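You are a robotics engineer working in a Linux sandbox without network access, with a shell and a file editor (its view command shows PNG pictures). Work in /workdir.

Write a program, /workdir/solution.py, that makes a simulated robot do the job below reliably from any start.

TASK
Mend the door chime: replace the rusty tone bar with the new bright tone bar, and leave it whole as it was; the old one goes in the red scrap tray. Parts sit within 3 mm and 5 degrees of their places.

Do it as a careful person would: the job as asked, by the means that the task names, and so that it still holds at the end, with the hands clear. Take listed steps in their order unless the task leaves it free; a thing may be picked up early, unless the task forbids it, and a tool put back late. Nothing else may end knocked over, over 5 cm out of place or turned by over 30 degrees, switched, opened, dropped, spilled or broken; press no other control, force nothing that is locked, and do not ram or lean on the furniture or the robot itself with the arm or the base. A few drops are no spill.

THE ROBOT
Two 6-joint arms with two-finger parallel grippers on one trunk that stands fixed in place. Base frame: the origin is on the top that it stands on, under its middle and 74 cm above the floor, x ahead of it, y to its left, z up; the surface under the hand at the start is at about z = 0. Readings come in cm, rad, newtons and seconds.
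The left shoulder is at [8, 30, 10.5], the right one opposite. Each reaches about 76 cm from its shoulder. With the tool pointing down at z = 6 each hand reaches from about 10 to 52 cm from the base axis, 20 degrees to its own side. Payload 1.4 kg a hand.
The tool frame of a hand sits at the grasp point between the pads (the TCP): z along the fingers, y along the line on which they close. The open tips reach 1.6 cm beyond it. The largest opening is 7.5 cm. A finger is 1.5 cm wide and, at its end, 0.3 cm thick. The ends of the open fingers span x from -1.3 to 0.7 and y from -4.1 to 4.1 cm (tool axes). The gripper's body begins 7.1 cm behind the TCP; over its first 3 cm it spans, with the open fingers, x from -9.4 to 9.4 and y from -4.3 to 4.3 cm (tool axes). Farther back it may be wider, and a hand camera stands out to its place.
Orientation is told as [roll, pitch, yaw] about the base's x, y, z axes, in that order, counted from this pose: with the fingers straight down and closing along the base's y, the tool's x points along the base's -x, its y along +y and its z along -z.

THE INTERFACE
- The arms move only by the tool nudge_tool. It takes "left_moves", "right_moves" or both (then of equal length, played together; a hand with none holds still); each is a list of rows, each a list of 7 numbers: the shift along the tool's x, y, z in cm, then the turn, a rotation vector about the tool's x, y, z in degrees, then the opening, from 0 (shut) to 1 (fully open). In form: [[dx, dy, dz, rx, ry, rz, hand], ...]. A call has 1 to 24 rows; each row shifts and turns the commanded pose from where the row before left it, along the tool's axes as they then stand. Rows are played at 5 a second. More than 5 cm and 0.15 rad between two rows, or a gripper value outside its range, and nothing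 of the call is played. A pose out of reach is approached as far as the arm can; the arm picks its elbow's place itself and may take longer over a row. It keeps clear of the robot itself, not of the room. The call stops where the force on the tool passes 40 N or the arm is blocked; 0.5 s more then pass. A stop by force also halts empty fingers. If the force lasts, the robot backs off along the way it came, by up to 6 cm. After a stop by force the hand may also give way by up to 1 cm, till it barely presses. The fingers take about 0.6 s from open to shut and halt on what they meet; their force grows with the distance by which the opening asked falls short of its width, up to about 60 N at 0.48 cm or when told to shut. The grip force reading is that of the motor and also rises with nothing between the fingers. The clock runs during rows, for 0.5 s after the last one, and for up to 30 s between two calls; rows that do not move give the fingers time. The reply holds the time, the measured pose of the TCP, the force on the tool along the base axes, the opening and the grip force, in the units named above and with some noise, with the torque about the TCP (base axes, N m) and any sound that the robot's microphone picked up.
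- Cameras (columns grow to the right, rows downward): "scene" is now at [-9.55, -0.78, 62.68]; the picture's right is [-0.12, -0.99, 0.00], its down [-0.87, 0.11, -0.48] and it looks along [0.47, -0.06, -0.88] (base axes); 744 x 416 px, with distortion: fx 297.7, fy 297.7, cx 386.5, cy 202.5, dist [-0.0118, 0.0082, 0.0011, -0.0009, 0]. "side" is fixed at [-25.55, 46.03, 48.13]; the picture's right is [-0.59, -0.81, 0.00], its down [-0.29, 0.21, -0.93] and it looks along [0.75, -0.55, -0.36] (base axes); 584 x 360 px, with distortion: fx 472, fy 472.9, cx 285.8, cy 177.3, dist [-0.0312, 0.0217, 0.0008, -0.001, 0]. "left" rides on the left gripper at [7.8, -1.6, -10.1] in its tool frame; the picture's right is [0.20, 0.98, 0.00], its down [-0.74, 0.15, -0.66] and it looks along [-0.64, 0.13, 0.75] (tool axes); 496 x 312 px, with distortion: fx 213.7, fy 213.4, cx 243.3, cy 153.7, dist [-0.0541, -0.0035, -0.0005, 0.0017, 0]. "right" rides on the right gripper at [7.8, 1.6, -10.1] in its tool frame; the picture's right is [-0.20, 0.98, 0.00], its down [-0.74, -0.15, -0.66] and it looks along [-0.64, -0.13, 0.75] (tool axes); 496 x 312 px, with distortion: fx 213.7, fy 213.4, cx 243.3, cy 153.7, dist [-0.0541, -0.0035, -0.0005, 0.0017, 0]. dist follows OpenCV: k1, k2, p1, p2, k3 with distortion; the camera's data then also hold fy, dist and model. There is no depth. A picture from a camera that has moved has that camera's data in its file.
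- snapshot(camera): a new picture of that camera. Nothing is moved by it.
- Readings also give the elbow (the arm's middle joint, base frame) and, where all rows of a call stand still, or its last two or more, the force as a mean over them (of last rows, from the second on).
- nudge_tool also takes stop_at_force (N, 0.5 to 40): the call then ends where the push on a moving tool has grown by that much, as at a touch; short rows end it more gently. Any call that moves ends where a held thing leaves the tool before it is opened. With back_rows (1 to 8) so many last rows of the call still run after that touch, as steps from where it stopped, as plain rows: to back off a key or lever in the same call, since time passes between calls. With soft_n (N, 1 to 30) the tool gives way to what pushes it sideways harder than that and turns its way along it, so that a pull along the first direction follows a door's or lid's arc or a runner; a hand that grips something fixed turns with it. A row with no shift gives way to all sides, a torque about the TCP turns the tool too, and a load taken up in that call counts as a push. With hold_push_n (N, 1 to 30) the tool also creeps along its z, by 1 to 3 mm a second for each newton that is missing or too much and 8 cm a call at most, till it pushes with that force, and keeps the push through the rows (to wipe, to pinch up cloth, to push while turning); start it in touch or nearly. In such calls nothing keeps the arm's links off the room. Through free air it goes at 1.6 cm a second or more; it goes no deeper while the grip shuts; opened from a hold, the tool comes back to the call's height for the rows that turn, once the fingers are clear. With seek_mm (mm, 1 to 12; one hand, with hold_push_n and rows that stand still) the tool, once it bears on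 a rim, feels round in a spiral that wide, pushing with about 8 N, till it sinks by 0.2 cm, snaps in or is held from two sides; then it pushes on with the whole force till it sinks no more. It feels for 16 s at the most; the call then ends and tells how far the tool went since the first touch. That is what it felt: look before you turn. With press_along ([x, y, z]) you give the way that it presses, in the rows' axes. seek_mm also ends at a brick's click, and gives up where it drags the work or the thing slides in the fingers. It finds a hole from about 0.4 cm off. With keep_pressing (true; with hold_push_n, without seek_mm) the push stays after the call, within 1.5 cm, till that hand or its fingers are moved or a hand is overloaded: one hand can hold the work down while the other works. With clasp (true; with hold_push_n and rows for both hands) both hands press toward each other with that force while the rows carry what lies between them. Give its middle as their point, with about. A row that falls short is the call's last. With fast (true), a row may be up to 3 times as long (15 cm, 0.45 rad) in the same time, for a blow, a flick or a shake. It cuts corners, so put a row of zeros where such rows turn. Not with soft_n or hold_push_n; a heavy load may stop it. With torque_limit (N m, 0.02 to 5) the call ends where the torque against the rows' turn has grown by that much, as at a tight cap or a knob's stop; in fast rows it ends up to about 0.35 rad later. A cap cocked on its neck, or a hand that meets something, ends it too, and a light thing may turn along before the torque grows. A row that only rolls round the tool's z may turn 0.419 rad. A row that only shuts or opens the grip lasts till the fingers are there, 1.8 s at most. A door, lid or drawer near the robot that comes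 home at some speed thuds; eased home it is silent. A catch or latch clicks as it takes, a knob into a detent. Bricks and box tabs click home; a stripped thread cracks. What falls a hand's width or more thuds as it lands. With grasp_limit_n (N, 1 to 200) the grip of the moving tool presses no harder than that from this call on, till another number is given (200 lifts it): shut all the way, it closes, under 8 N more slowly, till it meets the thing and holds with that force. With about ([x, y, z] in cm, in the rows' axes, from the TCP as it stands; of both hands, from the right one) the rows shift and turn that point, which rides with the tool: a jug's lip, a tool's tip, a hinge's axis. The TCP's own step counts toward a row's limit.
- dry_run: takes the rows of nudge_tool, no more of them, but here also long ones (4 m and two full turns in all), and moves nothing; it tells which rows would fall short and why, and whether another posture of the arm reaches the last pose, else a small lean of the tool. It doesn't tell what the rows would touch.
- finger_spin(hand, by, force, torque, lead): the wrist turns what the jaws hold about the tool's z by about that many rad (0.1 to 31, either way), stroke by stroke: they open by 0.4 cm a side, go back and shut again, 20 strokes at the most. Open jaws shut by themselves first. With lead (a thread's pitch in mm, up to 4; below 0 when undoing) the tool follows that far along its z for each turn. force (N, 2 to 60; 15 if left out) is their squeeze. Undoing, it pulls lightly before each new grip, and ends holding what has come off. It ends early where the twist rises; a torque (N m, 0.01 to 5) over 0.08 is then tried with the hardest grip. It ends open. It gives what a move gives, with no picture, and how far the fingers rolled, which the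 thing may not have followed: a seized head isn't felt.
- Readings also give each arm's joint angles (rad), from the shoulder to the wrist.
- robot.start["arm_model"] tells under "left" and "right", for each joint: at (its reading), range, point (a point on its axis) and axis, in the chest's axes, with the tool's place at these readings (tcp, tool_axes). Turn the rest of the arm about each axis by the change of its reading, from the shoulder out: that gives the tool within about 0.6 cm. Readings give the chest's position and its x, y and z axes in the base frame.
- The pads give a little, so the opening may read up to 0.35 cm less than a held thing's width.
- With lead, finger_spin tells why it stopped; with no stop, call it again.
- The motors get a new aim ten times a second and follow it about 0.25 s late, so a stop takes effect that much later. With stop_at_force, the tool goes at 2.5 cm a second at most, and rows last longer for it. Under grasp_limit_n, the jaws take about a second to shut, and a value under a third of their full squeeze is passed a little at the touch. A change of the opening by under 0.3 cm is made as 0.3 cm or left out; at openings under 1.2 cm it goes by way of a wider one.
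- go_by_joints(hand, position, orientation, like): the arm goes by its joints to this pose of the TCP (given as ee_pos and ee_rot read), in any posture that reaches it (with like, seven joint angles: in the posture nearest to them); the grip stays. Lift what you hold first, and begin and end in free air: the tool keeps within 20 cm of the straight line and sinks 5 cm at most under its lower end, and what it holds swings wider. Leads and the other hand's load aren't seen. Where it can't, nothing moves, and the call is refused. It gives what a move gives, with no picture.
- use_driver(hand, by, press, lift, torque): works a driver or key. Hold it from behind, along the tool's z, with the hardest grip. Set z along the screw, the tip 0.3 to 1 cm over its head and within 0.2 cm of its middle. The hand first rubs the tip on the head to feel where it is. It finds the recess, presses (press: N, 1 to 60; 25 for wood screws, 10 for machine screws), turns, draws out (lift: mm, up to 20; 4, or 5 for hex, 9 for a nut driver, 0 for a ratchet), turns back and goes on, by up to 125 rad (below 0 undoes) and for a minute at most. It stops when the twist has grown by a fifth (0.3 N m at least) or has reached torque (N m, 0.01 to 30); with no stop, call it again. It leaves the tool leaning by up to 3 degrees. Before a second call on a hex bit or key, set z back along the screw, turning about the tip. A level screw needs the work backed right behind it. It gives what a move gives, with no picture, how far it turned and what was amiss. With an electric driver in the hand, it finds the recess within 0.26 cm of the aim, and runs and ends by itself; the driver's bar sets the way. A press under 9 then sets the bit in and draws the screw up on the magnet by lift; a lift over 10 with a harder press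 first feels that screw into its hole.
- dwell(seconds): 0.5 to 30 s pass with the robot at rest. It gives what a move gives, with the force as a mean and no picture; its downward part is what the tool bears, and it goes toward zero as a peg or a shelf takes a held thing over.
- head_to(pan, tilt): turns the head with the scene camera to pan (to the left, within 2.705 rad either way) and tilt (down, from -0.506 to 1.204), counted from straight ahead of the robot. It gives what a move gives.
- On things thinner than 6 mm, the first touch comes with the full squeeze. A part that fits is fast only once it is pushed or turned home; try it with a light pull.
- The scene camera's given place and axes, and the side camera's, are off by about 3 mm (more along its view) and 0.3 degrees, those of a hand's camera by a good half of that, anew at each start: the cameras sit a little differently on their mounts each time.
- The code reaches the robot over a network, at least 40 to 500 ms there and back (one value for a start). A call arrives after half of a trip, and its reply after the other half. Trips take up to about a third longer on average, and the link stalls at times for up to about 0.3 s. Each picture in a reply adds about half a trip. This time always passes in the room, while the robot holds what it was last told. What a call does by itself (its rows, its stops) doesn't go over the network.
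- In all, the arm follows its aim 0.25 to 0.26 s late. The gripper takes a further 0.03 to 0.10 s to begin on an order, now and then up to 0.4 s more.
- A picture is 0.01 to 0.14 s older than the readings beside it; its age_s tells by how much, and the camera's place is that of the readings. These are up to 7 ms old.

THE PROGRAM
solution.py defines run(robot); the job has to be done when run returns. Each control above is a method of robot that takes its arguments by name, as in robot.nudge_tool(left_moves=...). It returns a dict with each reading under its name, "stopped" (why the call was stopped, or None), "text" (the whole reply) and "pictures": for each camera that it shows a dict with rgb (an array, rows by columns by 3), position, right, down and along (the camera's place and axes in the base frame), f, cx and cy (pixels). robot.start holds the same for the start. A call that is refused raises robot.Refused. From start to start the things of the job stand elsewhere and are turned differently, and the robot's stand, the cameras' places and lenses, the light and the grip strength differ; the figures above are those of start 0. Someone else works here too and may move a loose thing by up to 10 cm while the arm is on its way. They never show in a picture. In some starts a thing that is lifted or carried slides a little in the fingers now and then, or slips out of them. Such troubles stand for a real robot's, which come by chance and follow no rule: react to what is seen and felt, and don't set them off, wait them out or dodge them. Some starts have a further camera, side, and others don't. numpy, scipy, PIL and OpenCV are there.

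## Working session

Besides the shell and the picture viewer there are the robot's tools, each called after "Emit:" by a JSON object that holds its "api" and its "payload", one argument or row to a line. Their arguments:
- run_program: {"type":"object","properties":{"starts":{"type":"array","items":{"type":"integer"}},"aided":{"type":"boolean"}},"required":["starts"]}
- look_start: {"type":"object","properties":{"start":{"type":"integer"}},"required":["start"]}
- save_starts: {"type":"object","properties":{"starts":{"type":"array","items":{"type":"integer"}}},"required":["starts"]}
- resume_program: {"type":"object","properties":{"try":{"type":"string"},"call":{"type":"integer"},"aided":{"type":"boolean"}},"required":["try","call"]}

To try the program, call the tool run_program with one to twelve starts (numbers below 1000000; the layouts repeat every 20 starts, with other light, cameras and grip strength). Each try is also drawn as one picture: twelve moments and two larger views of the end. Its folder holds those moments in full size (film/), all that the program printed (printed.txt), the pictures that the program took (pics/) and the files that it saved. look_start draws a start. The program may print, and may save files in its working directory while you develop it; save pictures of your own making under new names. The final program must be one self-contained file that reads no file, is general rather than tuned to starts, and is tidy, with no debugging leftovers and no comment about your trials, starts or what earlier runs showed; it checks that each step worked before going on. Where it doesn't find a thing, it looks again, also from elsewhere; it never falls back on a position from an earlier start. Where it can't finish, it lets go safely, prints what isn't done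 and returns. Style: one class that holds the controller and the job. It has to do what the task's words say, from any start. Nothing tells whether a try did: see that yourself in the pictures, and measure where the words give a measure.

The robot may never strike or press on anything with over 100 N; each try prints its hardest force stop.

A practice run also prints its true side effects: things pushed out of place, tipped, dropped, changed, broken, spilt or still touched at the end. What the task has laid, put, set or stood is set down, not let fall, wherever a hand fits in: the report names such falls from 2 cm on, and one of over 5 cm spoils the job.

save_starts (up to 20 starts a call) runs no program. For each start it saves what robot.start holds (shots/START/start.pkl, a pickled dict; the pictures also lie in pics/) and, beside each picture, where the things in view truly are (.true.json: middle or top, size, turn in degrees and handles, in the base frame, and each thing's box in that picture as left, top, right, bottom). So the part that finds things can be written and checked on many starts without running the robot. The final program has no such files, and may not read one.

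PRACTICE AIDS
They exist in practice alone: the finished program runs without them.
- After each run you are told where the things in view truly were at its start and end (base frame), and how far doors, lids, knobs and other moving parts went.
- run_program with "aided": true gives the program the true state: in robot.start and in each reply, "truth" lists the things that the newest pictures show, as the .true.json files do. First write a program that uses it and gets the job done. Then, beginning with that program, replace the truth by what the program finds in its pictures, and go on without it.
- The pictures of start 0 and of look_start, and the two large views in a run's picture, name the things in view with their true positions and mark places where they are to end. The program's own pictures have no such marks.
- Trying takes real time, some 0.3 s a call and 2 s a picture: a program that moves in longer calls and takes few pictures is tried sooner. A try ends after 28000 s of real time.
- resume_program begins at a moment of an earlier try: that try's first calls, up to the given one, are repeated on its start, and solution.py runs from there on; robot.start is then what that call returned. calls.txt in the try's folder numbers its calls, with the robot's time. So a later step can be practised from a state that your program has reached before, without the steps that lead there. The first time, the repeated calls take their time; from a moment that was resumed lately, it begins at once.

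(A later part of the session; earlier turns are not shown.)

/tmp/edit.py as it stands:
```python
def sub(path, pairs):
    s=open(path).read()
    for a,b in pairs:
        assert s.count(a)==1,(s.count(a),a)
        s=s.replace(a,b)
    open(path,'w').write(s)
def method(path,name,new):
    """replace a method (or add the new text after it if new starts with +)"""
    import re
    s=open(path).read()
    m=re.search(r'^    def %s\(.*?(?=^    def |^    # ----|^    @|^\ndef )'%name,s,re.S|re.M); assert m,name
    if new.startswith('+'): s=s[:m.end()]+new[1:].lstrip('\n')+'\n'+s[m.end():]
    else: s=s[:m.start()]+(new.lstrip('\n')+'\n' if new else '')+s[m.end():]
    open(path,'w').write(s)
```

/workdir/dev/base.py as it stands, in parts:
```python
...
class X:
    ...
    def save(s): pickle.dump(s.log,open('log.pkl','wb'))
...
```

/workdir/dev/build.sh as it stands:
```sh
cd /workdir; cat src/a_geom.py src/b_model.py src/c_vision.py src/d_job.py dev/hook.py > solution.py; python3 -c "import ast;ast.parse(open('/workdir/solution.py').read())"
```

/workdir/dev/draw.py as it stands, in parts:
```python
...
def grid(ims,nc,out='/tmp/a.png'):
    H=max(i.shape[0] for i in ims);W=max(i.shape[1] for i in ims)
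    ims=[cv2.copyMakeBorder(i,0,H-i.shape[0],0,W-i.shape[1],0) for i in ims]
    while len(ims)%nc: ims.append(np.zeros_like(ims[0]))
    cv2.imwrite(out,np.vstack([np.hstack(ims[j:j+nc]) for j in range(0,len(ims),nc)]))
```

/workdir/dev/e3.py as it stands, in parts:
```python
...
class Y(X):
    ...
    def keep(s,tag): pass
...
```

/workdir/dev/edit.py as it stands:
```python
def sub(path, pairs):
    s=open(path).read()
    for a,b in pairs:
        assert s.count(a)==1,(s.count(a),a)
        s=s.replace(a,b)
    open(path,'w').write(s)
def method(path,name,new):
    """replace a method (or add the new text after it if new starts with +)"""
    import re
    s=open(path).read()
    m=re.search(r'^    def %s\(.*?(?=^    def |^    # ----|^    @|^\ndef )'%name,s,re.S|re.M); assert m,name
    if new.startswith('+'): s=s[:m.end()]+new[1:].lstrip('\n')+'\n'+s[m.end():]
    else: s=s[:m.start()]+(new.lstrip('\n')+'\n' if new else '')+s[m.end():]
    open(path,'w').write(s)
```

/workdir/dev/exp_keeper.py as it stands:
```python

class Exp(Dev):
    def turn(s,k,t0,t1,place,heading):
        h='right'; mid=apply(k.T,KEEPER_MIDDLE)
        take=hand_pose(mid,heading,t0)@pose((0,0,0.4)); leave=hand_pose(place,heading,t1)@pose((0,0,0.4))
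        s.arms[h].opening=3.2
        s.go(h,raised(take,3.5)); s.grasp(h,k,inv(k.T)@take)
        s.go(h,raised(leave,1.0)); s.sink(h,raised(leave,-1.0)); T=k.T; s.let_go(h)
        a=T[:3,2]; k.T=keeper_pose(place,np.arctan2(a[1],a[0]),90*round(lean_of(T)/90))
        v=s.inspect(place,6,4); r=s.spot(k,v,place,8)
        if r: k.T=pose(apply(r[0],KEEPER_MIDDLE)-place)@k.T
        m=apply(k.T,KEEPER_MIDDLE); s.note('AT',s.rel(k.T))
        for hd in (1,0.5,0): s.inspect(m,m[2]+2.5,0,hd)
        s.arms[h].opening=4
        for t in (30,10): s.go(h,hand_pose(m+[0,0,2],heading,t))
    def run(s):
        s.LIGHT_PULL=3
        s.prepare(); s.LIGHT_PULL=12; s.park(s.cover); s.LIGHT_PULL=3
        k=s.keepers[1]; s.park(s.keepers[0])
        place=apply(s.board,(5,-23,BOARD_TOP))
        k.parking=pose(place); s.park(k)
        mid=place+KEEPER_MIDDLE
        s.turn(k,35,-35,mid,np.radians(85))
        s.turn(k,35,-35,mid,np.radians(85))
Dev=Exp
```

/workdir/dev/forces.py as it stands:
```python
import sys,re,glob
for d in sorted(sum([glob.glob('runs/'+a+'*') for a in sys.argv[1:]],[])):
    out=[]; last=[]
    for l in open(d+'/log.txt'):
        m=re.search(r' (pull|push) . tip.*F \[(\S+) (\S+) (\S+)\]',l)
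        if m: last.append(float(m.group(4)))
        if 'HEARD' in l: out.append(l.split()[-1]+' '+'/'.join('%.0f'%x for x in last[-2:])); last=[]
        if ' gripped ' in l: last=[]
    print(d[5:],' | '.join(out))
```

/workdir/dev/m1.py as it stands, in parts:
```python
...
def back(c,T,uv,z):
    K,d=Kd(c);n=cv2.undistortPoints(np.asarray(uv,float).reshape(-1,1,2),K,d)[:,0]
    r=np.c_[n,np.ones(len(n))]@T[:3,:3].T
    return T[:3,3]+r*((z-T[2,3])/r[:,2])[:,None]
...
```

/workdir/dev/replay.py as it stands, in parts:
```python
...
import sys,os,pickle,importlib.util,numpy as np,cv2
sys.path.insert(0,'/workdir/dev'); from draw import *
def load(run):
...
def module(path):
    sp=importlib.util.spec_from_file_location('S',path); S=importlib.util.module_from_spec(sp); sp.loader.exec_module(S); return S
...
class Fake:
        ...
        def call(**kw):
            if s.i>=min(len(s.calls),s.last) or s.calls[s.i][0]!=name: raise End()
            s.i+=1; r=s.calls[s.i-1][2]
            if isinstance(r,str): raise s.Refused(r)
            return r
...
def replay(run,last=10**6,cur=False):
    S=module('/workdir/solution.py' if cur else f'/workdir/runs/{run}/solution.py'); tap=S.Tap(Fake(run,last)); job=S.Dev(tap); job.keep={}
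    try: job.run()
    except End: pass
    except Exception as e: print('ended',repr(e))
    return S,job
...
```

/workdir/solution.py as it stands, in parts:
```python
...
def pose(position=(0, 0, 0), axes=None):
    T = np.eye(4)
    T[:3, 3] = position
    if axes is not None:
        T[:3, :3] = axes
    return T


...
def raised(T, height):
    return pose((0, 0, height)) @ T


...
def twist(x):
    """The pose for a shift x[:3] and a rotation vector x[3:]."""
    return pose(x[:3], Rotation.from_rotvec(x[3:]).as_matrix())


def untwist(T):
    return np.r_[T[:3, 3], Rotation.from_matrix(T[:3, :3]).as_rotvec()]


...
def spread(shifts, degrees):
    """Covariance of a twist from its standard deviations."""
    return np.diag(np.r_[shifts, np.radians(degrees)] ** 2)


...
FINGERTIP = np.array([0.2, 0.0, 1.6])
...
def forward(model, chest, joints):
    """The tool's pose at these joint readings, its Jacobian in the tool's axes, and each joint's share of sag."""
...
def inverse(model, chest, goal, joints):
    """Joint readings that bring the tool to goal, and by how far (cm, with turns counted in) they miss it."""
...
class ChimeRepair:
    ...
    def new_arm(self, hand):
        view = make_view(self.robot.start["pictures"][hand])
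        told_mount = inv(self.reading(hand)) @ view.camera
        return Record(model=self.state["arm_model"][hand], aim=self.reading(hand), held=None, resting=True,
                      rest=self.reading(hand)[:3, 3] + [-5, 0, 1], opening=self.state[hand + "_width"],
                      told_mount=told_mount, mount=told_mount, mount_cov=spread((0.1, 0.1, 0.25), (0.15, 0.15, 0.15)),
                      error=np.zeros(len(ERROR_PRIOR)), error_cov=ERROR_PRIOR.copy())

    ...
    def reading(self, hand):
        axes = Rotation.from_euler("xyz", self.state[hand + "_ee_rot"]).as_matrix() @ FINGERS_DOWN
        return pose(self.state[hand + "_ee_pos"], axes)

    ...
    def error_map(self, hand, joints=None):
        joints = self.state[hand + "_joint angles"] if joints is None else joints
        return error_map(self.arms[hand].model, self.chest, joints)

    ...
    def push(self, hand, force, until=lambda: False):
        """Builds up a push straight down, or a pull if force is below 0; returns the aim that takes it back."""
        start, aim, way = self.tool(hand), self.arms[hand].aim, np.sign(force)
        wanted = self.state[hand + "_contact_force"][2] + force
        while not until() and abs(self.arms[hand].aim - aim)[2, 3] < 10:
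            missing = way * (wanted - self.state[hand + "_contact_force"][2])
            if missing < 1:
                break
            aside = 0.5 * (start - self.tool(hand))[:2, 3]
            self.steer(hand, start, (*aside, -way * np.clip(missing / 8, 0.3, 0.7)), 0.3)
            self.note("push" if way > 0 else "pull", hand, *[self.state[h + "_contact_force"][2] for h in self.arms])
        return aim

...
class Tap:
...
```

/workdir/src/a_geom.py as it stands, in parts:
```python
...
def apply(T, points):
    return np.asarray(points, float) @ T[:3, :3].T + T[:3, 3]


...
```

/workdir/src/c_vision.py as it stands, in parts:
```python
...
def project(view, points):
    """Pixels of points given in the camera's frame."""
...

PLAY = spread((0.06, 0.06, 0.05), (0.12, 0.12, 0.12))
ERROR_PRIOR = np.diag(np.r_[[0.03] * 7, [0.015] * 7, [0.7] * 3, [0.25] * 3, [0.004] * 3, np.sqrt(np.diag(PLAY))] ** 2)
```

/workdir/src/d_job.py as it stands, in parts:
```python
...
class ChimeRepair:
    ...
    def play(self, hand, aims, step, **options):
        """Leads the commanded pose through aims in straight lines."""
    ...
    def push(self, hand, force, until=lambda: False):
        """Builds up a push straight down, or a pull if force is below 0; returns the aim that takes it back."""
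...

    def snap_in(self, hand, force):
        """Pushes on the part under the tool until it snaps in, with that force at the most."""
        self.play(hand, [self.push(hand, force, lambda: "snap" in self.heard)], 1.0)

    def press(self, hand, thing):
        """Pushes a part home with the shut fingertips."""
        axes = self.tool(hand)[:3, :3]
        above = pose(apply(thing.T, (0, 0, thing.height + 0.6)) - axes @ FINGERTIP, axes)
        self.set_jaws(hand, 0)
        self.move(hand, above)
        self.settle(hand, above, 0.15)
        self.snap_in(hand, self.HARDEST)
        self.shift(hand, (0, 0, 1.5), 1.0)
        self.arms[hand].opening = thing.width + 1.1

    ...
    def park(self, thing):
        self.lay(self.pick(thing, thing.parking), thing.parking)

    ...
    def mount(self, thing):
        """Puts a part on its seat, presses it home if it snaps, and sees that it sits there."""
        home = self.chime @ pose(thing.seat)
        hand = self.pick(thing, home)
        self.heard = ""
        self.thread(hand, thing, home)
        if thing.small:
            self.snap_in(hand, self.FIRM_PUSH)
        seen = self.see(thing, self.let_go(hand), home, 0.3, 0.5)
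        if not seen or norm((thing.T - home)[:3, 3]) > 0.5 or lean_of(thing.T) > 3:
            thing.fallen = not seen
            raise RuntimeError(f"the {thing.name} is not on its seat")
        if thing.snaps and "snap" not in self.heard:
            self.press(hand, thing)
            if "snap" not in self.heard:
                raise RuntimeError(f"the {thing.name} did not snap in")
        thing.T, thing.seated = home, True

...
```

```bash
cd /workdir; cat runs/016_start22/log.txt | tail -90; cat runs/016_start22/printed.txt
```

```text
 40  51.4 look left sc 0.55 sup 89 x [-0.43 0.45 0.51][-1.8 2.3 0.4] g [1.1 1.2 1.2]
 41  53.9 move l tip [-7.27 14.50 4.95] lead [-0.02 -0.19 0.04] F [-0.5 1.4 0.1] w 0.00 off [0.02 0.19 -0.05]
 42  53.9 look left sc 0.56 sup 90 x [-0.05 -0.17 -0.16][0.2 -0.1 0.0] g [0.9 1.0 0.9]
 43  55.6 move l tip [-7.27 13.30 2.78] lead [-0.04 -0.02 -0.26] F [0.4 -0.2 0.5] w 0.00 off [0.03 -0.00 0.28]
 44  56.5 settled l tip [-7.30 13.32 2.52] lead [-0.04 -0.05 -0.25] F [-0.5 0.0 0.8] w 0.00 off [0.00 0.02 0.02]
 45  57.8 push l tip [-7.17 13.14 2.25] lead [-0.16 0.12 -0.67] F [-0.1 -0.2 0.1] w 0.00 -0.6 0.1
 46  59.1 push l tip [-7.00 12.80 2.24] lead [-0.37 0.53 -1.33] F [1.4 0.3 4.2] w 0.00 1.1 4.2
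 47  60.4 push l tip [-6.91 12.72 2.20] lead [-0.60 0.84 -1.97] F [-0.7 1.8 5.4] w 0.00 0.1 5.4
 48  61.6 push l tip [-6.83 12.50 2.16] lead [-0.87 1.33 -2.63] F [-0.7 3.7 6.3] w 0.00 1.7 6.3
 49  62.9 push l tip [-6.78 12.40 2.12] lead [-1.16 1.82 -3.29] F [-2.2 4.7 10.9] w 0.00 0.3 10.9
 50  64.3 push l tip [-6.73 12.28 2.09] lead [-1.47 2.36 -3.95] F [-2.0 5.0 12.4] w 0.00 1.4 12.4
 51  65.6 push l tip [-6.71 12.30 2.05] lead [-1.76 2.83 -4.62] F [-0.7 5.6 14.6] w 0.00 1.3 14.6
 52  66.8 push l tip [-6.73 12.30 2.03] lead [-2.03 3.32 -5.30] F [-0.5 5.3 17.1] w 0.00 1.2 17.1
 53  68.1 push l tip [-6.71 12.28 2.01] lead [-2.31 3.83 -5.74] F [-1.1 6.9 18.5] w 0.00 0.7 18.5
 54  69.4 push l tip [-6.70 12.30 1.99] lead [-2.61 4.32 -6.02] F [-2.7 6.3 20.7] w 0.00 0.5 20.7
 55  70.7 pull r tip [-4.01 4.00 4.30] lead [-0.01 0.03 0.49] F [0.6 1.8 -5.5] w 1.48 -5.5 20.7
 56  71.9 pull r tip [-4.02 3.96 4.35] lead [-0.02 0.06 1.15] F [-0.9 1.0 -8.9] w 1.48 -8.9 20.0
 57   HEARD pop
 57  73.2 pull r tip [-3.85 4.14 6.02] lead [-0.13 -0.08 0.15] F [0.1 0.0 -0.5] w 1.48 -0.5 21.1
 58  74.1 move r tip [-3.88 4.05 6.02] lead [-0.11 -0.07 -0.01] F [0.4 -0.4 -0.8] w 1.48 thing [-3.88 4.07 5.66][0.1 -0.2 -0.0] off [0.11 0.07 0.00]
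 60  81.7 move l tip [0.04 47.25 10.18] lead [0.19 0.12 0.24] F [-0.5 0.6 0.4] w 0.00 off [-0.18 -0.12 -0.24]
 61  84.0 move r tip [0.02 8.01 3.68] lead [-0.01 0.08 -0.13] F [-0.3 -0.5 -1.2] w 1.48 thing [0.02 8.04 3.32][0.3 -0.4 0.0] off [0.01 -0.08 0.12]
 62  84.0 look right sc 0.90 sup 155 x [-0.20 0.07 -0.13][0.0 -0.2 -0.1] g [0.8 0.8 0.9]
 62  84.0 see keeper sc 0.60 sup 6 at [0.04 7.86 3.13][-0.0 -0.2 -0.0] x [-0.00 0.00 0.02][-0.0 0.0 -0.0]
 63  85.4 sink r tip [0.10 8.14 3.13] lead [-0.11 -0.01 -0.14] F [-1.1 -0.5 -0.2] w 1.48 thing [0.10 8.17 2.79][0.1 -0.2 -0.0] off [0.09 0.06 1.28]
 64  86.2 sink r tip [0.08 8.16 3.01] lead [-0.16 -0.07 -0.41] F [1.7 0.0 4.1] w 1.48 thing [0.08 8.19 2.67][0.2 -0.2 -0.0] off [0.07 0.08 1.17]
 65  87.1 sink r tip [0.08 8.15 2.99] lead [-0.21 -0.12 -0.79] F [0.7 0.3 5.7] w 1.48 thing [0.07 8.18 2.65][0.2 -0.2 -0.1] off [0.07 0.08 1.15]
 66  88.0 sink r tip [0.12 8.14 2.98] lead [-0.29 -0.14 -1.19] F [0.4 -0.6 7.8] w 1.48 thing [0.12 8.17 2.64][0.6 -0.8 -0.2] off [0.09 0.05 1.13]
 70  91.8 look right sc 0.90 sup 148 x [-0.11 0.00 -0.08][-0.0 -0.1 -0.1] g [0.9 0.9 1.0]
 70  91.8 see keeper sc 1.00 sup 40 at [0.00 8.08 2.50][0.0 0.0 -0.2] x [0.02 0.07 -0.00][0.0 0.0 0.0]
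 71  94.6 move r tip [-3.98 -3.70 8.03] lead [-0.02 -0.26 -0.00] F [0.5 0.5 -0.1] w 3.19 off [0.02 0.30 0.06]
 72  94.6 look right sc 0.93 sup 185 x [0.17 -0.13 0.06][-0.1 0.2 0.2] g [0.9 0.9 0.9]
 73  96.2 move r tip [-3.95 -3.95 6.05] lead [0.04 -0.13 -0.26] F [0.0 0.7 -0.8] w 3.19 off [0.04 0.05 0.18]
 74  96.2 look right sc 0.94 sup 177 x [0.08 -0.01 0.06][-0.0 0.2 0.1] g [0.8 0.7 0.8]
 75  97.5 settled r tip [-3.93 -4.04 5.84] lead [-0.03 -0.10 -0.21] F [-0.2 -0.7 0.3] w 2.69 off [0.07 -0.04 -0.03]
 76  98.6 sink r tip [-3.88 -4.00 5.28] lead [-0.13 -0.13 -0.27] F [-0.8 1.1 0.6] w 2.69 off [0.12 0.00 0.91]
 77  99.6 sink r tip [-4.07 -4.08 4.60] lead [-0.04 -0.07 -0.20] F [0.4 0.2 0.5] w 2.69 off [-0.06 -0.07 0.23]
 78 100.5 sink r tip [-4.03 -3.99 4.42] lead [-0.03 -0.12 -0.22] F [0.0 -0.1 1.4] w 2.69 off [-0.03 0.01 0.05]
 79 101.6 gripped r tip [-4.04 -4.04 4.38] lead [-0.03 -0.07 -0.17] F [-0.1 0.3 2.1] w 1.48 
 80 101.6 look right sc 0.96 sup 140 x [0.02 0.03 0.03][0.0 0.1 0.1] g [0.7 0.7 0.7]
 81 103.0 pull r tip [-4.00 -4.07 4.44] lead [-0.05 -0.03 0.18] F [-1.1 1.3 -1.9] w 1.48 -1.9 0.2
 83 108.4 move l tip [-7.33 11.77 8.61] lead [0.05 -0.29 -0.11] F [-0.9 -0.1 1.4] w 0.00 off [-0.05 0.29 0.11]
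 84 108.4 look left sc 0.64 sup 94 x [-0.03 -0.05 -0.06][0.1 -0.0 0.0] g [1.0 1.1 1.1]
 85 111.0 move l tip [-7.30 6.76 5.01] lead [0.01 -0.29 0.00] F [-0.4 0.7 -1.2] w 0.00 off [-0.01 0.27 0.02]
 86 111.0 look left sc 0.59 sup 92 x [-0.00 -0.08 -0.02][0.1 0.0 0.0] g [1.0 1.0 1.0]
 87 112.7 move l tip [-7.21 5.36 2.93] lead [-0.09 0.08 -0.41] F [0.4 -0.9 0.9] w 0.00 off [0.09 -0.11 0.43]
 88 113.6 settled l tip [-7.34 5.47 2.39] lead [-0.03 0.07 -0.26] F [0.8 -1.2 0.0] w 0.00 off [-0.04 -0.01 -0.11]
 89 114.9 push l tip [-7.13 5.29 2.27] lead [-0.23 0.24 -0.83] F [1.0 -0.3 2.1] w 0.00 3.4 2.1
 90 116.2 push l tip [-7.12 5.06 2.19] lead [-0.34 0.54 -1.43] F [-1.9 2.2 3.7] w 0.00 2.7 3.7
 91 117.4 push l tip [-7.08 4.97 2.19] lead [-0.49 0.81 -2.13] F [-0.7 2.5 3.9] w 0.00 3.7 3.9
 92 118.7 push l tip [-6.98 4.87 2.17] lead [-0.71 1.14 -2.81] F [-0.7 0.9 5.8] w 0.00 2.0 5.8
 93 119.9 push l tip [-6.98 4.68 2.12] lead [-0.89 1.60 -3.45] F [-1.2 5.4 9.4] w 0.00 1.8 9.4
 94 121.2 push l tip [-6.93 4.64 2.10] lead [-1.11 2.01 -4.13] F [-0.7 1.9 9.8] w 0.00 2.5 9.8
 95 122.6 push l tip [-6.87 3.18 2.02] lead [-1.39 3.81 -4.71] F [-1.7 1.2 8.7] w 0.00 2.6 8.7
 96 124.2 push l tip [-6.67 3.36 1.98] lead [-1.82 4.73 -5.38] F [-0.2 -1.1 11.2] w 0.00 1.1 11.2
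 97 125.9 push l tip [-6.77 3.47 1.88] lead [-2.05 5.64 -6.00] F [0.2 1.5 11.0] w 0.00 1.3 11.0
 98 127.6 push l tip [-6.79 3.48 1.85] lead [-2.30 6.59 -6.66] F [0.4 -1.4 13.6] w 0.00 3.1 13.6
 99 129.2 push l tip [-6.67 3.58 1.83] lead [-2.69 7.44 -7.34] F [-0.4 -0.1 15.8] w 0.00 2.9 15.8
100   STOP stopped in row 4 (left hand): the arm was blocked (hand on something outside); the commanded pose is now the measured one
Traceback (most recent call last):
  File "solution.py", line 1296, in run
    try: Dev(tap).run()
         ~~~~~~~~~~~~^^
  File "solution.py", line 1325, in run
    k.parking=pose(place); s.park(k)
                           ~~~~~~^^^
  File "solution.py", line 1186, in park
    self.lay(self.pick(thing, thing.parking), thing.parking)
             ~~~~~~~~~^^^^^^^^^^^^^^^^^^^^^^
  File "solution.py", line 1169, in pick
    self.grasp(plan.hand, thing, plan.grip)
    ~~~~~~~~~~^^^^^^^^^^^^^^^^^^^^^^^^^^^^^
  File "solution.py", line 1046, in grasp
    self.draw_off(hand, thing)
    ~~~~~~~~~~~~~^^^^^^^^^^^^^
  File "solution.py", line 1081, in draw_off
    slack = self.steady(helper, thing)
  File "solution.py", line 1074, in steady
    return self.push(hand, self.FIRM_PUSH)
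           ~~~~~~~~~^^^^^^^^^^^^^^^^^^^^^^
  File "solution.py", line 713, in push
    self.steer(hand, start, (*aside, -way * np.clip(missing / 8, 0.3, 0.7)), 0.3)
    ~~~~~~~~~~^^^^^^^^^^^^^^^^^^^^^^^^^^^^^^^^^^^^^^^^^^^^^^^^^^^^^^^^^^^^^^^^^^^
  File "solution.py", line 672, in steer
    self.play(hand, [pose(aim[:3, 3] + by, turn.as_matrix() @ aim[:3, :3])], step)
    ~~~~~~~~~^^^^^^^^^^^^^^^^^^^^^^^^^^^^^^^^^^^^^^^^^^^^^^^^^^^^^^^^^^^^^^^^^^^^^
  File "solution.py", line 626, in play
    raise RuntimeError(f"the {hand} hand was stopped")
RuntimeError: the left hand was stopped

CRASH    self.play(hand, [pose(aim[:3, 3] + by, turn.as_matrix() @ aim[:3, :3])], step)
    ~~~~~~~~~^^^^^^^^^^^^^^^^^^^^^^^^^^^^^^^^^^^^^^^^^^^^^^^^^^^^^^^^^^^^^^^^^^^^^
  File "solution.py", line 626, in play
    raise RuntimeError(f"the {hand} hand was stopped")
RuntimeError: the left hand was stopped
```

```bash
cd /workdir; python3 dev/forces.py 009 01; cat > dev/stiff.py <<'E'
import sys; sys.path.insert(0,'/workdir/dev')
from replay import *
rows=[]
for run in sys.argv[1:]:
    S=module(f'/workdir/runs/{run}/solution.py'); tap=S.Tap(Fake(run,10**6))
    class R(S.Dev):
        def note(s,kind,*a):
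            if kind in('push','pull','sink'):
                h=a[0]; arm=s.arms[h]; st=s.state; q=np.array(st[h+'_joint angles'])
                T,J,_=S.forward(arm.model,s.chest,q)
                lead=S.untwist(S.inv(s.reading(h))@arm.aim)
                qa,miss=S.inverse(arm.model,s.chest,T@S.twist(lead),q)
                w=np.r_[T[:3,:3].T@np.array(st[h+'_contact_force'])/100,T[:3,:3].T@np.array(st[h+'_torque'])]
                rows.append(np.r_[h=='left',qa-q,J.T@w,st[h+'_contact_force'][2]])
    try: R(tap).run()
    except End: pass
    except Exception as e: print('ended',repr(e)[:80])
print(tap.start['arm_model']['left']['range'])
r=np.array(rows); np.save('/tmp/stiff.npy',r)
for side in (0,1):
    m=(r[:,0]==side)
    for i in range(7):
        d,t=r[m,1+i],r[m,8+i]
        if abs(d).max()<1e-9: continue
        A=np.c_[d,np.ones_like(d)]; c=np.linalg.lstsq(A,-t,rcond=None)[0]
        print(side,i,'K %.1f off %.2f res %.3f'%(*c,np.std(A@c+t)),'range',np.round([d.min(),d.max()],3),np.round([t.min(),t.max()],2))
E
time python3 dev/stiff.py 016_start22 015_start32 012_start27
```

```text
009_start20 pop -5
009_start26 pop -6
009_start28 pop -4/-7
009_start32 pop -3/-7
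010_start20 pop -5 | pop -9/-9 | pop -3/-7 | pop 
010_start26 pop -4 | pop -12/-16 | pop -4/-9 | pop 
010_start28 pop -5 | pop -5/-9 | pop -3/-7
010_start32 pop -4/-7 | pop -17/-19 | pop -5/-7
011_start20 pop -6 | pop -8/-13 | pop -8/-11 | snap 6/12 | snap 8/11 | snap 20/22
011_start26 pop -5 | pop -9/-15 | pop -4/-8 | snap 8/12 | snap 14/17 | snap 20/23
011_start28 pop -4 | pop -7/-6 | pop -5/-6
011_start32 pop -4/-7 | pop -17/-18 | pop -2/-8 | snap 7/11 | snap 14/15 | snap 15/18
012_start20 pop -5 | pop -9/-12 | pop -3/-8 | snap 22/26 | snap 15/18
012_start22 pop -4 | pop -8/-12 | pop -15/-18 | snap 20/27 | snap 20/26 | snap 8/12
012_start26 pop -6 | pop -10/-16 | pop -5/-9
012_start27 pop -2/-8 | pop -15/-18 | pop -11/-15 | snap 17/24 | snap 10/15 | snap 11/17
012_start28 pop -6 | pop -6/-10 | pop -2/-7 | snap 7/13 | snap 13/15 | snap 10/12
012_start32 pop -4
013_start32 pop -5
014_start32 
015_start32 pop -4 | pop -10/-14 | pop -4/-10
016_start22 pop -5 | pop -6/-9
ended RuntimeError('the left hand was stopped')
ended RuntimeError('the right hand met something on its way')
The bright bar slipped out of the fingers.
The chime is mended.
[[-2.58309, 3.01942], [-1.53589, 2.05949], [0.0, 0.0], [0.03491, 3.05433], [-1.53589, 1.53589], [0.03491, 3.10669], [-2.05949, 2.05949]]
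0 0 K -0.8 off -0.03 res 0.217 range [-0.007  0.061] [-0.51  0.69]
0 1 K 6.5 off 0.28 res 1.602 range [-0.055  0.464] [-6.44  4.92]
0 3 K 1.3 off 0.36 res 1.350 range [-0.752  0.063] [-5.15  3.79]
0 4 K 7.3 off 0.02 res 0.243 range [-0.113  0.072] [-0.99  1.53]
0 5 K -0.3 off -0.01 res 0.113 range [-0.035  0.158] [-0.36  0.34]
0 6 K 0.3 off -0.00 res 0.055 range [-0.012  0.119] [-0.24  0.22]
1 0 K 69.9 off -0.11 res 0.299 range [-0.016  0.019] [-1.18  1.47]
1 1 K 86.7 off -0.94 res 0.438 range [0.011 0.098] [-7.85 -0.  ]
1 3 K 85.8 off -0.27 res 0.450 range [0.006 0.068] [-5.7  -0.02]
1 4 K 9.2 off 0.01 res 0.228 range [-0.014  0.194] [-1.82  0.25]
1 5 K 8.6 off 0.04 res 0.113 range [0.001 0.178] [-1.62  0.09]
1 6 K 9.5 off -0.01 res 0.045 range [-0.048  0.006] [-0.06  0.51]
real	0m29.484s
user	0m29.050s
sys	0m0.774s
```

```bash
cd /workdir; cat > /tmp/e.py <<'E'
import sys; sys.path.insert(0,'/workdir/dev')
from edit import *
p='src/d_job.py'
method(p,'push','''+
    def bear_down(self, hand, force, until=lambda: False):
        """Presses with the fingertips on what lies just under them; returns the aim that takes the push back.

        Each joint is led by as much as it yields to an upright force, so that the tips do not slide."""
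        arm, joints = self.arms[hand], self.state[hand + "_joint angles"]
        slack, wanted = arm.aim, self.state[hand + "_contact_force"][2] + force
        T, J, _ = forward(arm.model, self.chest, joints)
        yields = -J.T @ np.r_[T[2, :3], np.cross(FINGERTIP, T[2, :3])] / STIFFNESS
        load, most = 0.0, min(force + 10, MOST_YIELD / abs(yields).max())
        while load < most and not until() and self.state[hand + "_contact_force"][2] < wanted - 1:
            load = min(load + np.clip(wanted - self.state[hand + "_contact_force"][2], 2, 6), most)
            led = forward(arm.model, self.chest, joints + load * yields)[0]
            self.play(hand, [raised(slack, -0.7) @ inv(T) @ led], 0.5)
            self.note("push", hand, load, *[self.state[h + "_contact_force"][2] for h in self.arms])
        return slack
''')
sub(p,[('''        return self.push(hand, self.FIRM_PUSH)

    def draw_off''','''        return self.bear_down(hand, self.FIRM_PUSH)

    def draw_off'''),
('''    def snap_in(self, hand, force):
        """Pushes on the part under the tool until it snaps in, with that force at the most."""
        self.play(hand, [self.push(hand, force, lambda: "snap" in self.heard)], 1.0)
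''','''    def snapped(self):
        return "snap" in self.heard
'''),
('''        self.snap_in(hand, self.HARDEST)
''','''        self.play(hand, [self.bear_down(hand, self.HARDEST, self.snapped)], 1.0)
'''),
('''            self.snap_in(hand, self.FIRM_PUSH)
''','''            self.play(hand, [self.push(hand, self.FIRM_PUSH, self.snapped)], 1.0)
'''),
('''        if thing.snaps and "snap" not in self.heard:
            self.press(hand, thing)
            if "snap" not in self.heard:''','''        if thing.snaps and not self.snapped():
            self.press(hand, thing)
            if not self.snapped():'''),
])
sub('src/c_vision.py',[('''PLAY = spread(''','''STIFFNESS = np.array([8000, 8000, 8000, 8000, 1000, 1000, 1000.0])  # of the joints, in N cm per rad
MOST_YIELD = 0.18  # rad; a joint that lags more counts as blocked
PLAY = spread(''')])
sub('dev/exp_keeper.py',[("        k.parking=pose(place); s.park(k)\n","        k.parking=pose(place); s.park(k); s.LIGHT_PULL=12\n")])
E
python3 /tmp/e.py; sh dev/build.sh; cat dev/exp_keeper.py >> solution.py; python3 -c "import ast;ast.parse(open('/workdir/solution.py').read())"
```

```text
(no output)
```

Emit:
{"api": "run_program", "payload": {
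  "starts": [22]
}}

```text
start 22: the program ran to its end; ended at 235 s after 178 calls; force stops 0; side effects: none; picture: runs/017_start22/film.png
truly, at the start (base frame, cm): bright tone bar middle [31.9, -43.5, 2.2], turned -90.0 degrees; chime cover middle [34.4, -18.0, 4.8], turned -90.0 degrees; red scrap tray top [32.4, 8.0, 1.5], turned -90.0 degrees; chime test plate middle [34.4, -18.0, 3.1], turned -90.0 degrees; chime repair board middle [38.4, -18.0, 1.0], turned -90.0 degrees; red scrap tray middle [32.4, 8.0, 2.7], turned -90.0 degrees; door chime leaflet middle [62.3, -18.0, 13.3], turned -90.0 degrees; orange crew t-shirt middle [44.1, -66.1, 4.6], its own corners (two of the hem, then the upper outer ends) [[48.4, -56.3, 0.2], [46.5, -59.5, 0.2], [40.1, -56.5, 3.1], [41.5, -56.6, 0.4]], the middle of its top edge [42.0, -72.0, 7.9], 12% lying open
truly, at the end (base frame, cm): brass tone bar middle [38.4, -18.0, 3.8], turned -90.0 degrees; bright tone bar middle [31.9, -43.5, 2.2], turned -90.0 degrees; rubber keeper middle [38.4, -14.0, 4.7], turned -90.0 degrees; rubber keeper middle [38.4, -22.0, 4.7], turned -90.0 degrees; rubber keeper middle [34.5, -9.9, 3.4], turned -88.0 degrees; rubber keeper middle [39.4, -40.7, 2.0], turned 60.0 degrees; chime cover middle [16.8, -6.3, 2.8], turned -90.0 degrees; rusty tone bar middle [30.5, -18.0, 3.8], turned -90.0 degrees; red scrap tray top [32.4, 8.0, 1.5], turned -90.0 degrees; red scrap tray middle [32.4, 8.0, 2.7], turned -90.0 degrees; chime repair board middle [38.4, -18.0, 1.0], turned -90.0 degrees; chime test plate middle [34.4, -18.0, 3.1], turned -90.0 degrees; orange crew t-shirt middle [44.1, -66.1, 4.6], its own corners (two of the hem, then the upper outer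 ends) [[48.4, -56.3, 0.2], [46.5, -59.5, 0.2], [40.1, -56.5, 3.1], [41.5, -56.6, 0.4]], the middle of its top edge [42.0, -72.0, 7.9], 12% lying open; door chime leaflet middle [62.3, -18.0, 13.3], turned -90.0 degrees
```

```bash
cd /workdir; grep -E "push|pull|HEARD|STOP|MISHAP|AT|Trace|Error" runs/017_start22/log.txt | cut -c1-150; cat runs/017_start22/printed.txt; sed -n '/^11[0-9]/,$p' runs/017_start22/log.txt | grep -v " see " | cut -c1-170
```

```text
 13  17.8 pull r tip [0.00 0.04 6.57] lead [-0.01 0.05 0.51] F [-2.4 -0.8 -5.5] w 3.56 -5.5 0.4
 14   HEARD pop
 14  19.1 pull r tip [0.02 -0.05 7.22] lead [-0.00 0.15 0.56] F [2.2 1.0 -1.7] w 3.56 -1.7 0.8
 37  46.4 pull r tip [-4.01 3.96 4.31] lead [0.02 0.03 0.11] F [-0.7 -1.5 -1.9] w 1.48 -1.9 0.5
 45  58.7 push l tip [-7.24 13.47 2.09] lead [-1.17 1.87 -2.86] F [0.2 2.1 9.4] w 0.00 6.0 1.8 9.4
 46  60.8 push l tip [-7.24 13.56 2.00] lead [-2.36 4.01 -4.79] F [-0.9 4.7 16.1] w 0.00 12.0 1.2 16.1
 47  62.5 push l tip [-7.28 13.71 1.87] lead [-3.26 5.57 -5.95] F [-0.9 3.6 19.9] w 0.00 16.4 1.5 19.9
 48  63.8 pull r tip [-4.00 3.94 4.32] lead [-0.00 0.05 0.43] F [-0.1 -0.7 -4.5] w 1.48 -4.5 19.2
 49  65.0 pull r tip [-4.00 3.91 4.36] lead [-0.01 0.08 1.09] F [-2.2 1.0 -7.7] w 1.48 -7.7 20.0
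 50  66.3 pull r tip [-4.06 3.90 4.42] lead [0.01 0.08 1.76] F [-1.4 1.8 -12.8] w 1.48 -12.8 19.8
 51   HEARD pop
 51  67.6 pull r tip [-3.59 4.32 6.86] lead [-0.34 -0.26 -0.05] F [1.8 -0.4 0.0] w 1.48 0.0 20.4
 77 100.1 pull r tip [-4.02 -4.02 4.28] lead [-0.05 0.02 0.18] F [-0.7 -0.5 -2.5] w 1.48 -2.5 -0.2
 85 112.9 push l tip [-7.39 5.74 2.11] lead [-0.98 2.07 -3.45] F [0.1 1.1 9.6] w 0.00 6.0 1.2 9.6
 86 115.2 push l tip [-7.40 5.84 1.97] lead [-2.03 4.47 -5.78] F [0.2 2.5 14.6] w 0.00 12.0 2.5 14.6
 87 117.6 push l tip [-7.49 6.01 1.80] lead [-3.09 6.89 -7.69] F [-1.3 3.9 20.5] w 0.00 17.9 1.2 20.5
 88 118.8 pull r tip [-4.03 -4.01 4.28] lead [-0.04 0.01 0.49] F [-0.4 -0.3 -4.2] w 1.48 -4.2 19.7
 89 120.1 pull r tip [-4.12 -4.06 4.30] lead [0.03 0.05 1.18] F [0.4 0.7 -9.2] w 1.48 -9.2 20.7
 90 121.6 pull r tip [-4.12 -4.11 4.37] lead [0.05 0.12 1.81] F [-1.5 2.2 -14.0] w 1.48 -14.0 20.6
 91   HEARD pop
 91 122.9 pull r tip [-3.83 -3.80 6.72] lead [-0.10 -0.12 0.07] F [1.3 -0.3 0.6] w 1.48 0.6 20.1
132 174.7 AT [5.35 -23.42 1.95][-65.2 71.8 65.2]
168 219.0 AT [5.01 -22.85 2.71][-120.9 133.4 0.0]
110 150.4 look right sc 0.73 sup 84 x [0.01 -0.01 0.03][-0.0 0.3 -0.1] g [0.8 0.8 0.9]
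111 152.2 settled r tip [5.10 -22.66 3.09] lead [-0.03 0.15 -0.27] F [-0.6 -1.3 -0.3] w 2.69 off [-0.01 -0.11 -0.02]
112 153.2 sink r tip [5.14 -22.70 2.54] lead [-0.06 0.25 -0.33] F [-0.1 -1.0 0.3] w 2.69 off [0.03 -0.14 0.93]
113 154.3 sink r tip [5.07 -22.64 1.85] lead [-0.03 0.29 -0.25] F [-0.2 -0.2 -0.3] w 2.69 off [-0.03 -0.08 0.24]
114 155.2 sink r tip [5.08 -22.58 1.69] lead [-0.01 0.28 -0.28] F [-1.0 -0.2 1.2] w 2.69 off [-0.03 -0.02 0.08]
115 156.1 sink r tip [5.09 -22.58 1.68] lead [-0.01 0.29 -0.42] F [-0.4 -1.6 3.0] w 2.69 off [-0.01 -0.02 0.07]
116 156.9 sink r tip [5.11 -22.59 1.66] lead [-0.01 0.31 -0.55] F [-0.2 -1.5 4.1] w 2.69 off [-0.01 -0.02 0.05]
117 158.4 gripped r tip [5.09 -22.55 1.70] lead [0.01 0.28 -0.59] F [0.8 -2.6 4.9] w 1.36 
118 158.4 look right sc 0.49 sup 39 x [0.04 -0.00 0.04][0.1 0.2 -0.1] g [0.7 0.7 0.8]
119 162.8 move r tip [5.02 -23.31 2.75] lead [-0.05 0.09 -0.15] F [0.2 -0.5 0.4] w 1.36 thing [4.97 -23.82 2.70][-69.0 6.4 -0.6] off [0.04 -0.09 0.13]
120 162.8 look right sc 0.77 sup 22 x [0.03 0.03 -0.01][-0.0 -0.0 -0.0] g [0.9 0.9 1.0]
121 164.1 sink r tip [5.03 -23.19 2.29] lead [-0.08 0.03 -0.10] F [0.1 0.1 -0.4] w 1.36 thing [4.98 -23.66 2.16][-69.0 6.4 -0.5] off [0.05 0.03 1.67]
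122 165.0 sink r tip [4.95 -23.24 1.91] lead [-0.04 0.06 -0.12] F [0.2 0.0 0.1] w 1.36 thing [4.91 -23.70 1.79][-69.1 6.4 -0.6] off [-0.03 -0.02 1.29]
123 165.8 sink r tip [4.98 -23.22 1.66] lead [-0.05 0.05 -0.27] F [0.4 1.2 2.8] w 1.36 thing [4.93 -23.68 1.54][-69.0 6.5 -0.6] off [0.00 0.00 1.04]
124 166.7 sink r tip [5.02 -23.25 1.61] lead [-0.09 0.08 -0.62] F [-0.1 -0.6 4.5] w 1.36 thing [4.98 -23.71 1.49][-69.0 6.3 -0.6] off [0.04 -0.03 0.99]
125 167.6 sink r tip [5.06 -23.15 1.56] lead [-0.16 -0.00 -0.97] F [0.9 0.8 7.7] w 1.36 thing [5.02 -23.62 1.44][-69.0 6.3 -0.6] off [0.08 0.07 0.94]
126 168.4 sink r tip [5.07 -23.22 1.54] lead [-0.21 0.02 -1.35] F [-0.2 0.0 10.5] w 1.36 thing [5.02 -23.68 1.41][-69.0 6.0 -0.6] off [0.08 0.01 0.92]
130 172.3 look right sc 0.81 sup 26 x [0.05 0.07 0.03][-0.0 -0.1 -0.0] g [0.9 0.9 1.0]
131 174.7 move r tip [4.72 -18.95 5.74] lead [0.26 -0.11 0.30] F [0.1 -0.4 0.4] w 7.50 off [-0.29 0.06 -0.27]
132 174.7 look right sc 0.79 sup 29 x [-0.02 0.08 0.17][0.1 0.1 -0.1] g [0.8 0.8 0.9]
132 174.7 AT [5.35 -23.42 1.95][-65.2 71.8 65.2]
133 177.4 move r tip [5.18 -22.61 4.64] lead [0.20 -0.08 -0.31] F [-1.3 0.8 -0.6] w 7.50 off [-0.25 0.08 0.18]
134 177.4 look right sc 0.25 sup 4 x [-0.01 -0.07 0.04][0.1 0.0 0.0] g [0.8 0.8 0.9]
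135 180.4 move r tip [5.39 -22.65 4.57] lead [0.05 -0.05 -0.12] F [-1.4 -0.1 0.3] w 7.50 off [-0.04 0.05 0.11]
136 180.4 look right sc 0.81 sup 50 x [0.67 -0.30 0.27][0.3 0.5 -0.1] g [0.8 0.9 0.9]
137 183.5 move r tip [5.31 -22.74 4.47] lead [0.05 0.03 -0.11] F [-1.8 0.5 -0.5] w 7.50 off [-0.12 -0.04 0.02]
138 183.5 look right sc 0.64 sup 23 x [-0.14 -0.00 -0.05][-0.0 -0.0 0.0] g [0.8 0.9 0.9]
139 188.4 move r tip [5.29 -22.65 3.99] lead [0.13 -0.04 -0.04] F [-1.3 -0.4 -0.3] w 4.00 off [-0.13 0.04 0.04]
140 188.4 look right sc 0.78 sup 90 x [0.04 -0.02 0.04][0.0 0.3 -0.0] g [0.7 0.8 0.8]
141 190.7 move r tip [5.48 -22.80 4.06] lead [-0.04 0.13 -0.15] F [0.5 -0.2 1.1] w 4.00 off [0.05 -0.13 0.11]
142 190.7 look right sc 0.64 sup 51 x [0.03 -0.01 0.15][0.2 0.2 -0.1] g [0.8 0.8 0.8]
143 193.1 move r tip [5.36 -22.38 5.18] lead [0.09 -0.06 -0.17] F [-1.1 1.6 -0.3] w 3.21 off [-0.09 0.09 0.06]
144 193.1 look right sc 0.77 sup 87 x [0.01 -0.03 0.01][0.0 0.1 0.0] g [1.0 1.0 1.1]
145 194.6 move r tip [5.61 -22.53 3.37] lead [-0.14 0.06 -0.35] F [-0.1 0.0 1.0] w 3.21 off [0.16 -0.06 0.26]
146 194.6 look right sc 0.69 sup 76 x [0.02 -0.02 0.04][0.0 0.2 0.0] g [0.8 0.8 0.9]
149 197.9 settled r tip [5.42 -21.95 3.12] lead [0.06 0.07 0.15] F [2.0 -1.9 0.8] w 2.70 off [0.03 0.05 -0.02]
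150 198.9 sink r tip [5.41 -22.01 2.66] lead [0.05 0.09 -0.00] F [0.5 -0.1 -0.1] w 2.70 off [0.02 -0.01 1.02]
151 200.0 sink r tip [5.45 -22.03 2.28] lead [0.01 0.11 -0.24] F [-0.2 -0.1 0.8] w 2.70 off [0.05 -0.02 0.65]
152 201.1 sink r tip [5.42 -22.04 1.76] lead [0.01 0.14 -0.25] F [0.0 -1.1 0.3] w 2.70 off [0.02 -0.03 0.13]
153 202.0 sink r tip [5.37 -22.04 1.68] lead [0.05 0.16 -0.32] F [0.4 0.4 2.1] w 2.70 off [-0.03 -0.03 0.05]
154 203.7 gripped r tip [5.29 -21.95 1.72] lead [0.13 0.08 -0.35] F [1.1 -1.2 1.6] w 1.32 
155 203.7 look right sc 0.55 sup 44 x [0.03 -0.04 0.03][0.1 0.1 -0.0] g [0.7 0.8 0.8]
156 208.0 move r tip [4.99 -23.20 2.78] lead [-0.01 -0.02 -0.18] F [-0.3 0.0 -0.1] w 1.32 thing [4.97 -23.32 3.81][-110.1 121.4 19.5] off [0.00 0.02 0.16]
157 208.0 look right sc 0.83 sup 22 x [-0.03 0.02 0.01][0.0 -0.1 -0.1] g [0.9 0.9 1.0]
158 209.2 sink r tip [4.98 -23.23 2.35] lead [-0.01 -0.01 -0.13] F [-1.4 -0.8 0.7] w 1.32 thing [4.98 -23.30 3.41][-110.1 121.5 19.3] off [-0.00 0.00 1.73]
159 210.1 sink r tip [4.91 -23.22 1.96] lead [0.07 -0.02 -0.14] F [0.5 -1.1 0.3] w 1.32 thing [4.91 -23.30 3.02][-110.2 121.5 19.5] off [-0.07 0.01 1.33]
160 211.0 sink r tip [4.99 -23.29 1.85] lead [0.04 0.05 -0.43] F [-0.3 0.3 2.8] w 1.32 thing [4.99 -23.37 2.91][-110.1 121.4 19.4] off [0.01 -0.06 1.23]
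161 211.8 sink r tip [4.97 -23.35 1.79] lead [0.06 0.16 -0.77] F [-0.7 1.8 6.5] w 1.32 thing [4.97 -23.43 2.85][-109.9 121.5 19.4] off [-0.01 -0.13 1.17]
162 212.7 sink r tip [5.02 -23.20 1.73] lead [0.02 0.09 -1.12] F [-0.8 0.1 9.6] w 1.32 thing [5.02 -23.28 2.79][-110.1 121.4 19.4] off [0.03 0.03 1.11]
166 216.5 look right sc 0.88 sup 28 x [0.05 0.07 -0.02][-0.0 -0.0 -0.1] g [0.9 0.9 1.0]
167 219.0 move r tip [4.78 -19.07 5.71] lead [0.18 0.02 0.34] F [-0.7 1.0 -0.7] w 7.50 off [-0.23 -0.06 -0.30]
168 219.0 look right sc 0.92 sup 33 x [-0.02 0.06 0.09][0.0 0.1 -0.1] g [0.7 0.8 0.8]
168 219.0 AT [5.01 -22.85 2.71][-120.9 133.4 0.0]
169 221.6 move r tip [5.01 -22.96 4.69] lead [-0.04 0.12 -0.32] F [0.7 0.2 1.1] w 7.50 off [-0.01 -0.11 0.23]
170 221.6 look right sc 0.46 sup 8 x [-0.02 -0.03 0.07][0.0 -0.0 0.0] g [0.7 0.7 0.8]
171 224.6 move r tip [4.93 -22.88 4.53] lead [0.10 0.02 -0.09] F [-0.1 -0.1 -0.1] w 7.50 off [-0.10 -0.02 0.07]
172 224.6 look right sc 0.88 sup 53 x [0.13 0.00 0.13][0.2 0.4 -0.1] g [0.9 0.9 1.0]
173 227.7 move r tip [4.81 -22.81 4.50] lead [0.15 -0.04 -0.10] F [-1.4 0.4 0.0] w 7.50 off [-0.21 0.05 0.04]
174 227.7 look right sc 0.71 sup 25 x [-0.13 -0.02 -0.06][-0.0 -0.0 0.1] g [0.9 0.9 1.0]
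175 232.7 move r tip [5.07 -22.93 4.06] lead [-0.06 0.08 -0.12] F [-2.2 1.2 -0.3] w 4.00 off [0.05 -0.07 0.11]
176 232.7 look right sc 0.76 sup 90 x [0.04 -0.01 0.04][-0.0 0.2 0.0] g [0.8 0.8 0.9]
177 234.9 move r tip [5.00 -22.96 4.02] lead [0.03 0.11 -0.10] F [0.4 -0.5 -0.8] w 4.00 off [-0.02 -0.11 0.06]
178 234.9 look right sc 0.68 sup 52 x [0.02 -0.01 0.12][0.1 0.2 -0.2] g [0.8 0.8 0.9]
```

```bash
cd /workdir; cat > dev/crops.py <<'E'
"""crops.py RUN x,y,z(board frame) call...: zoomed crops round a point in these looks"""
import sys; sys.path.insert(0,'/workdir/dev')
from replay import *
run=sys.argv[1]; p=np.array(list(map(float,sys.argv[2].split(',')))); want=list(map(int,sys.argv[3:]))
S,job=replay(run,max(want),os.environ.get('CUR')); ims=[]; R=int(os.environ.get('R',30)); Z=int(os.environ.get('Z',5))
for n in want:
    v,f=job.keep[n]; u=S.project(v,S.apply(S.inv(v.camera)@job.board,p))
    im=cv2.getRectSubPix(v.rgb,(2*R,2*R),tuple(map(float,u)))
    im=(255*np.clip(im/255*float(os.environ.get('G',1)),0,1)**float(os.environ.get('GAM',0.7))).astype(np.uint8)[...,::-1]
    im=cv2.resize(im,None,fx=Z,fy=Z,interpolation=cv2.INTER_CUBIC); cv2.putText(im,str(n),(3,14),0,.5,(0,255,255)); ims.append(im)
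grid(ims,int(os.environ.get('NC',5)))
E
python3 dev/crops.py 017_start22 5.2,-23,1.95 110 130 132 134 136 138 140 142 144 146 155 166 168 170 172 174 176 178
```

```text
(no output)
```

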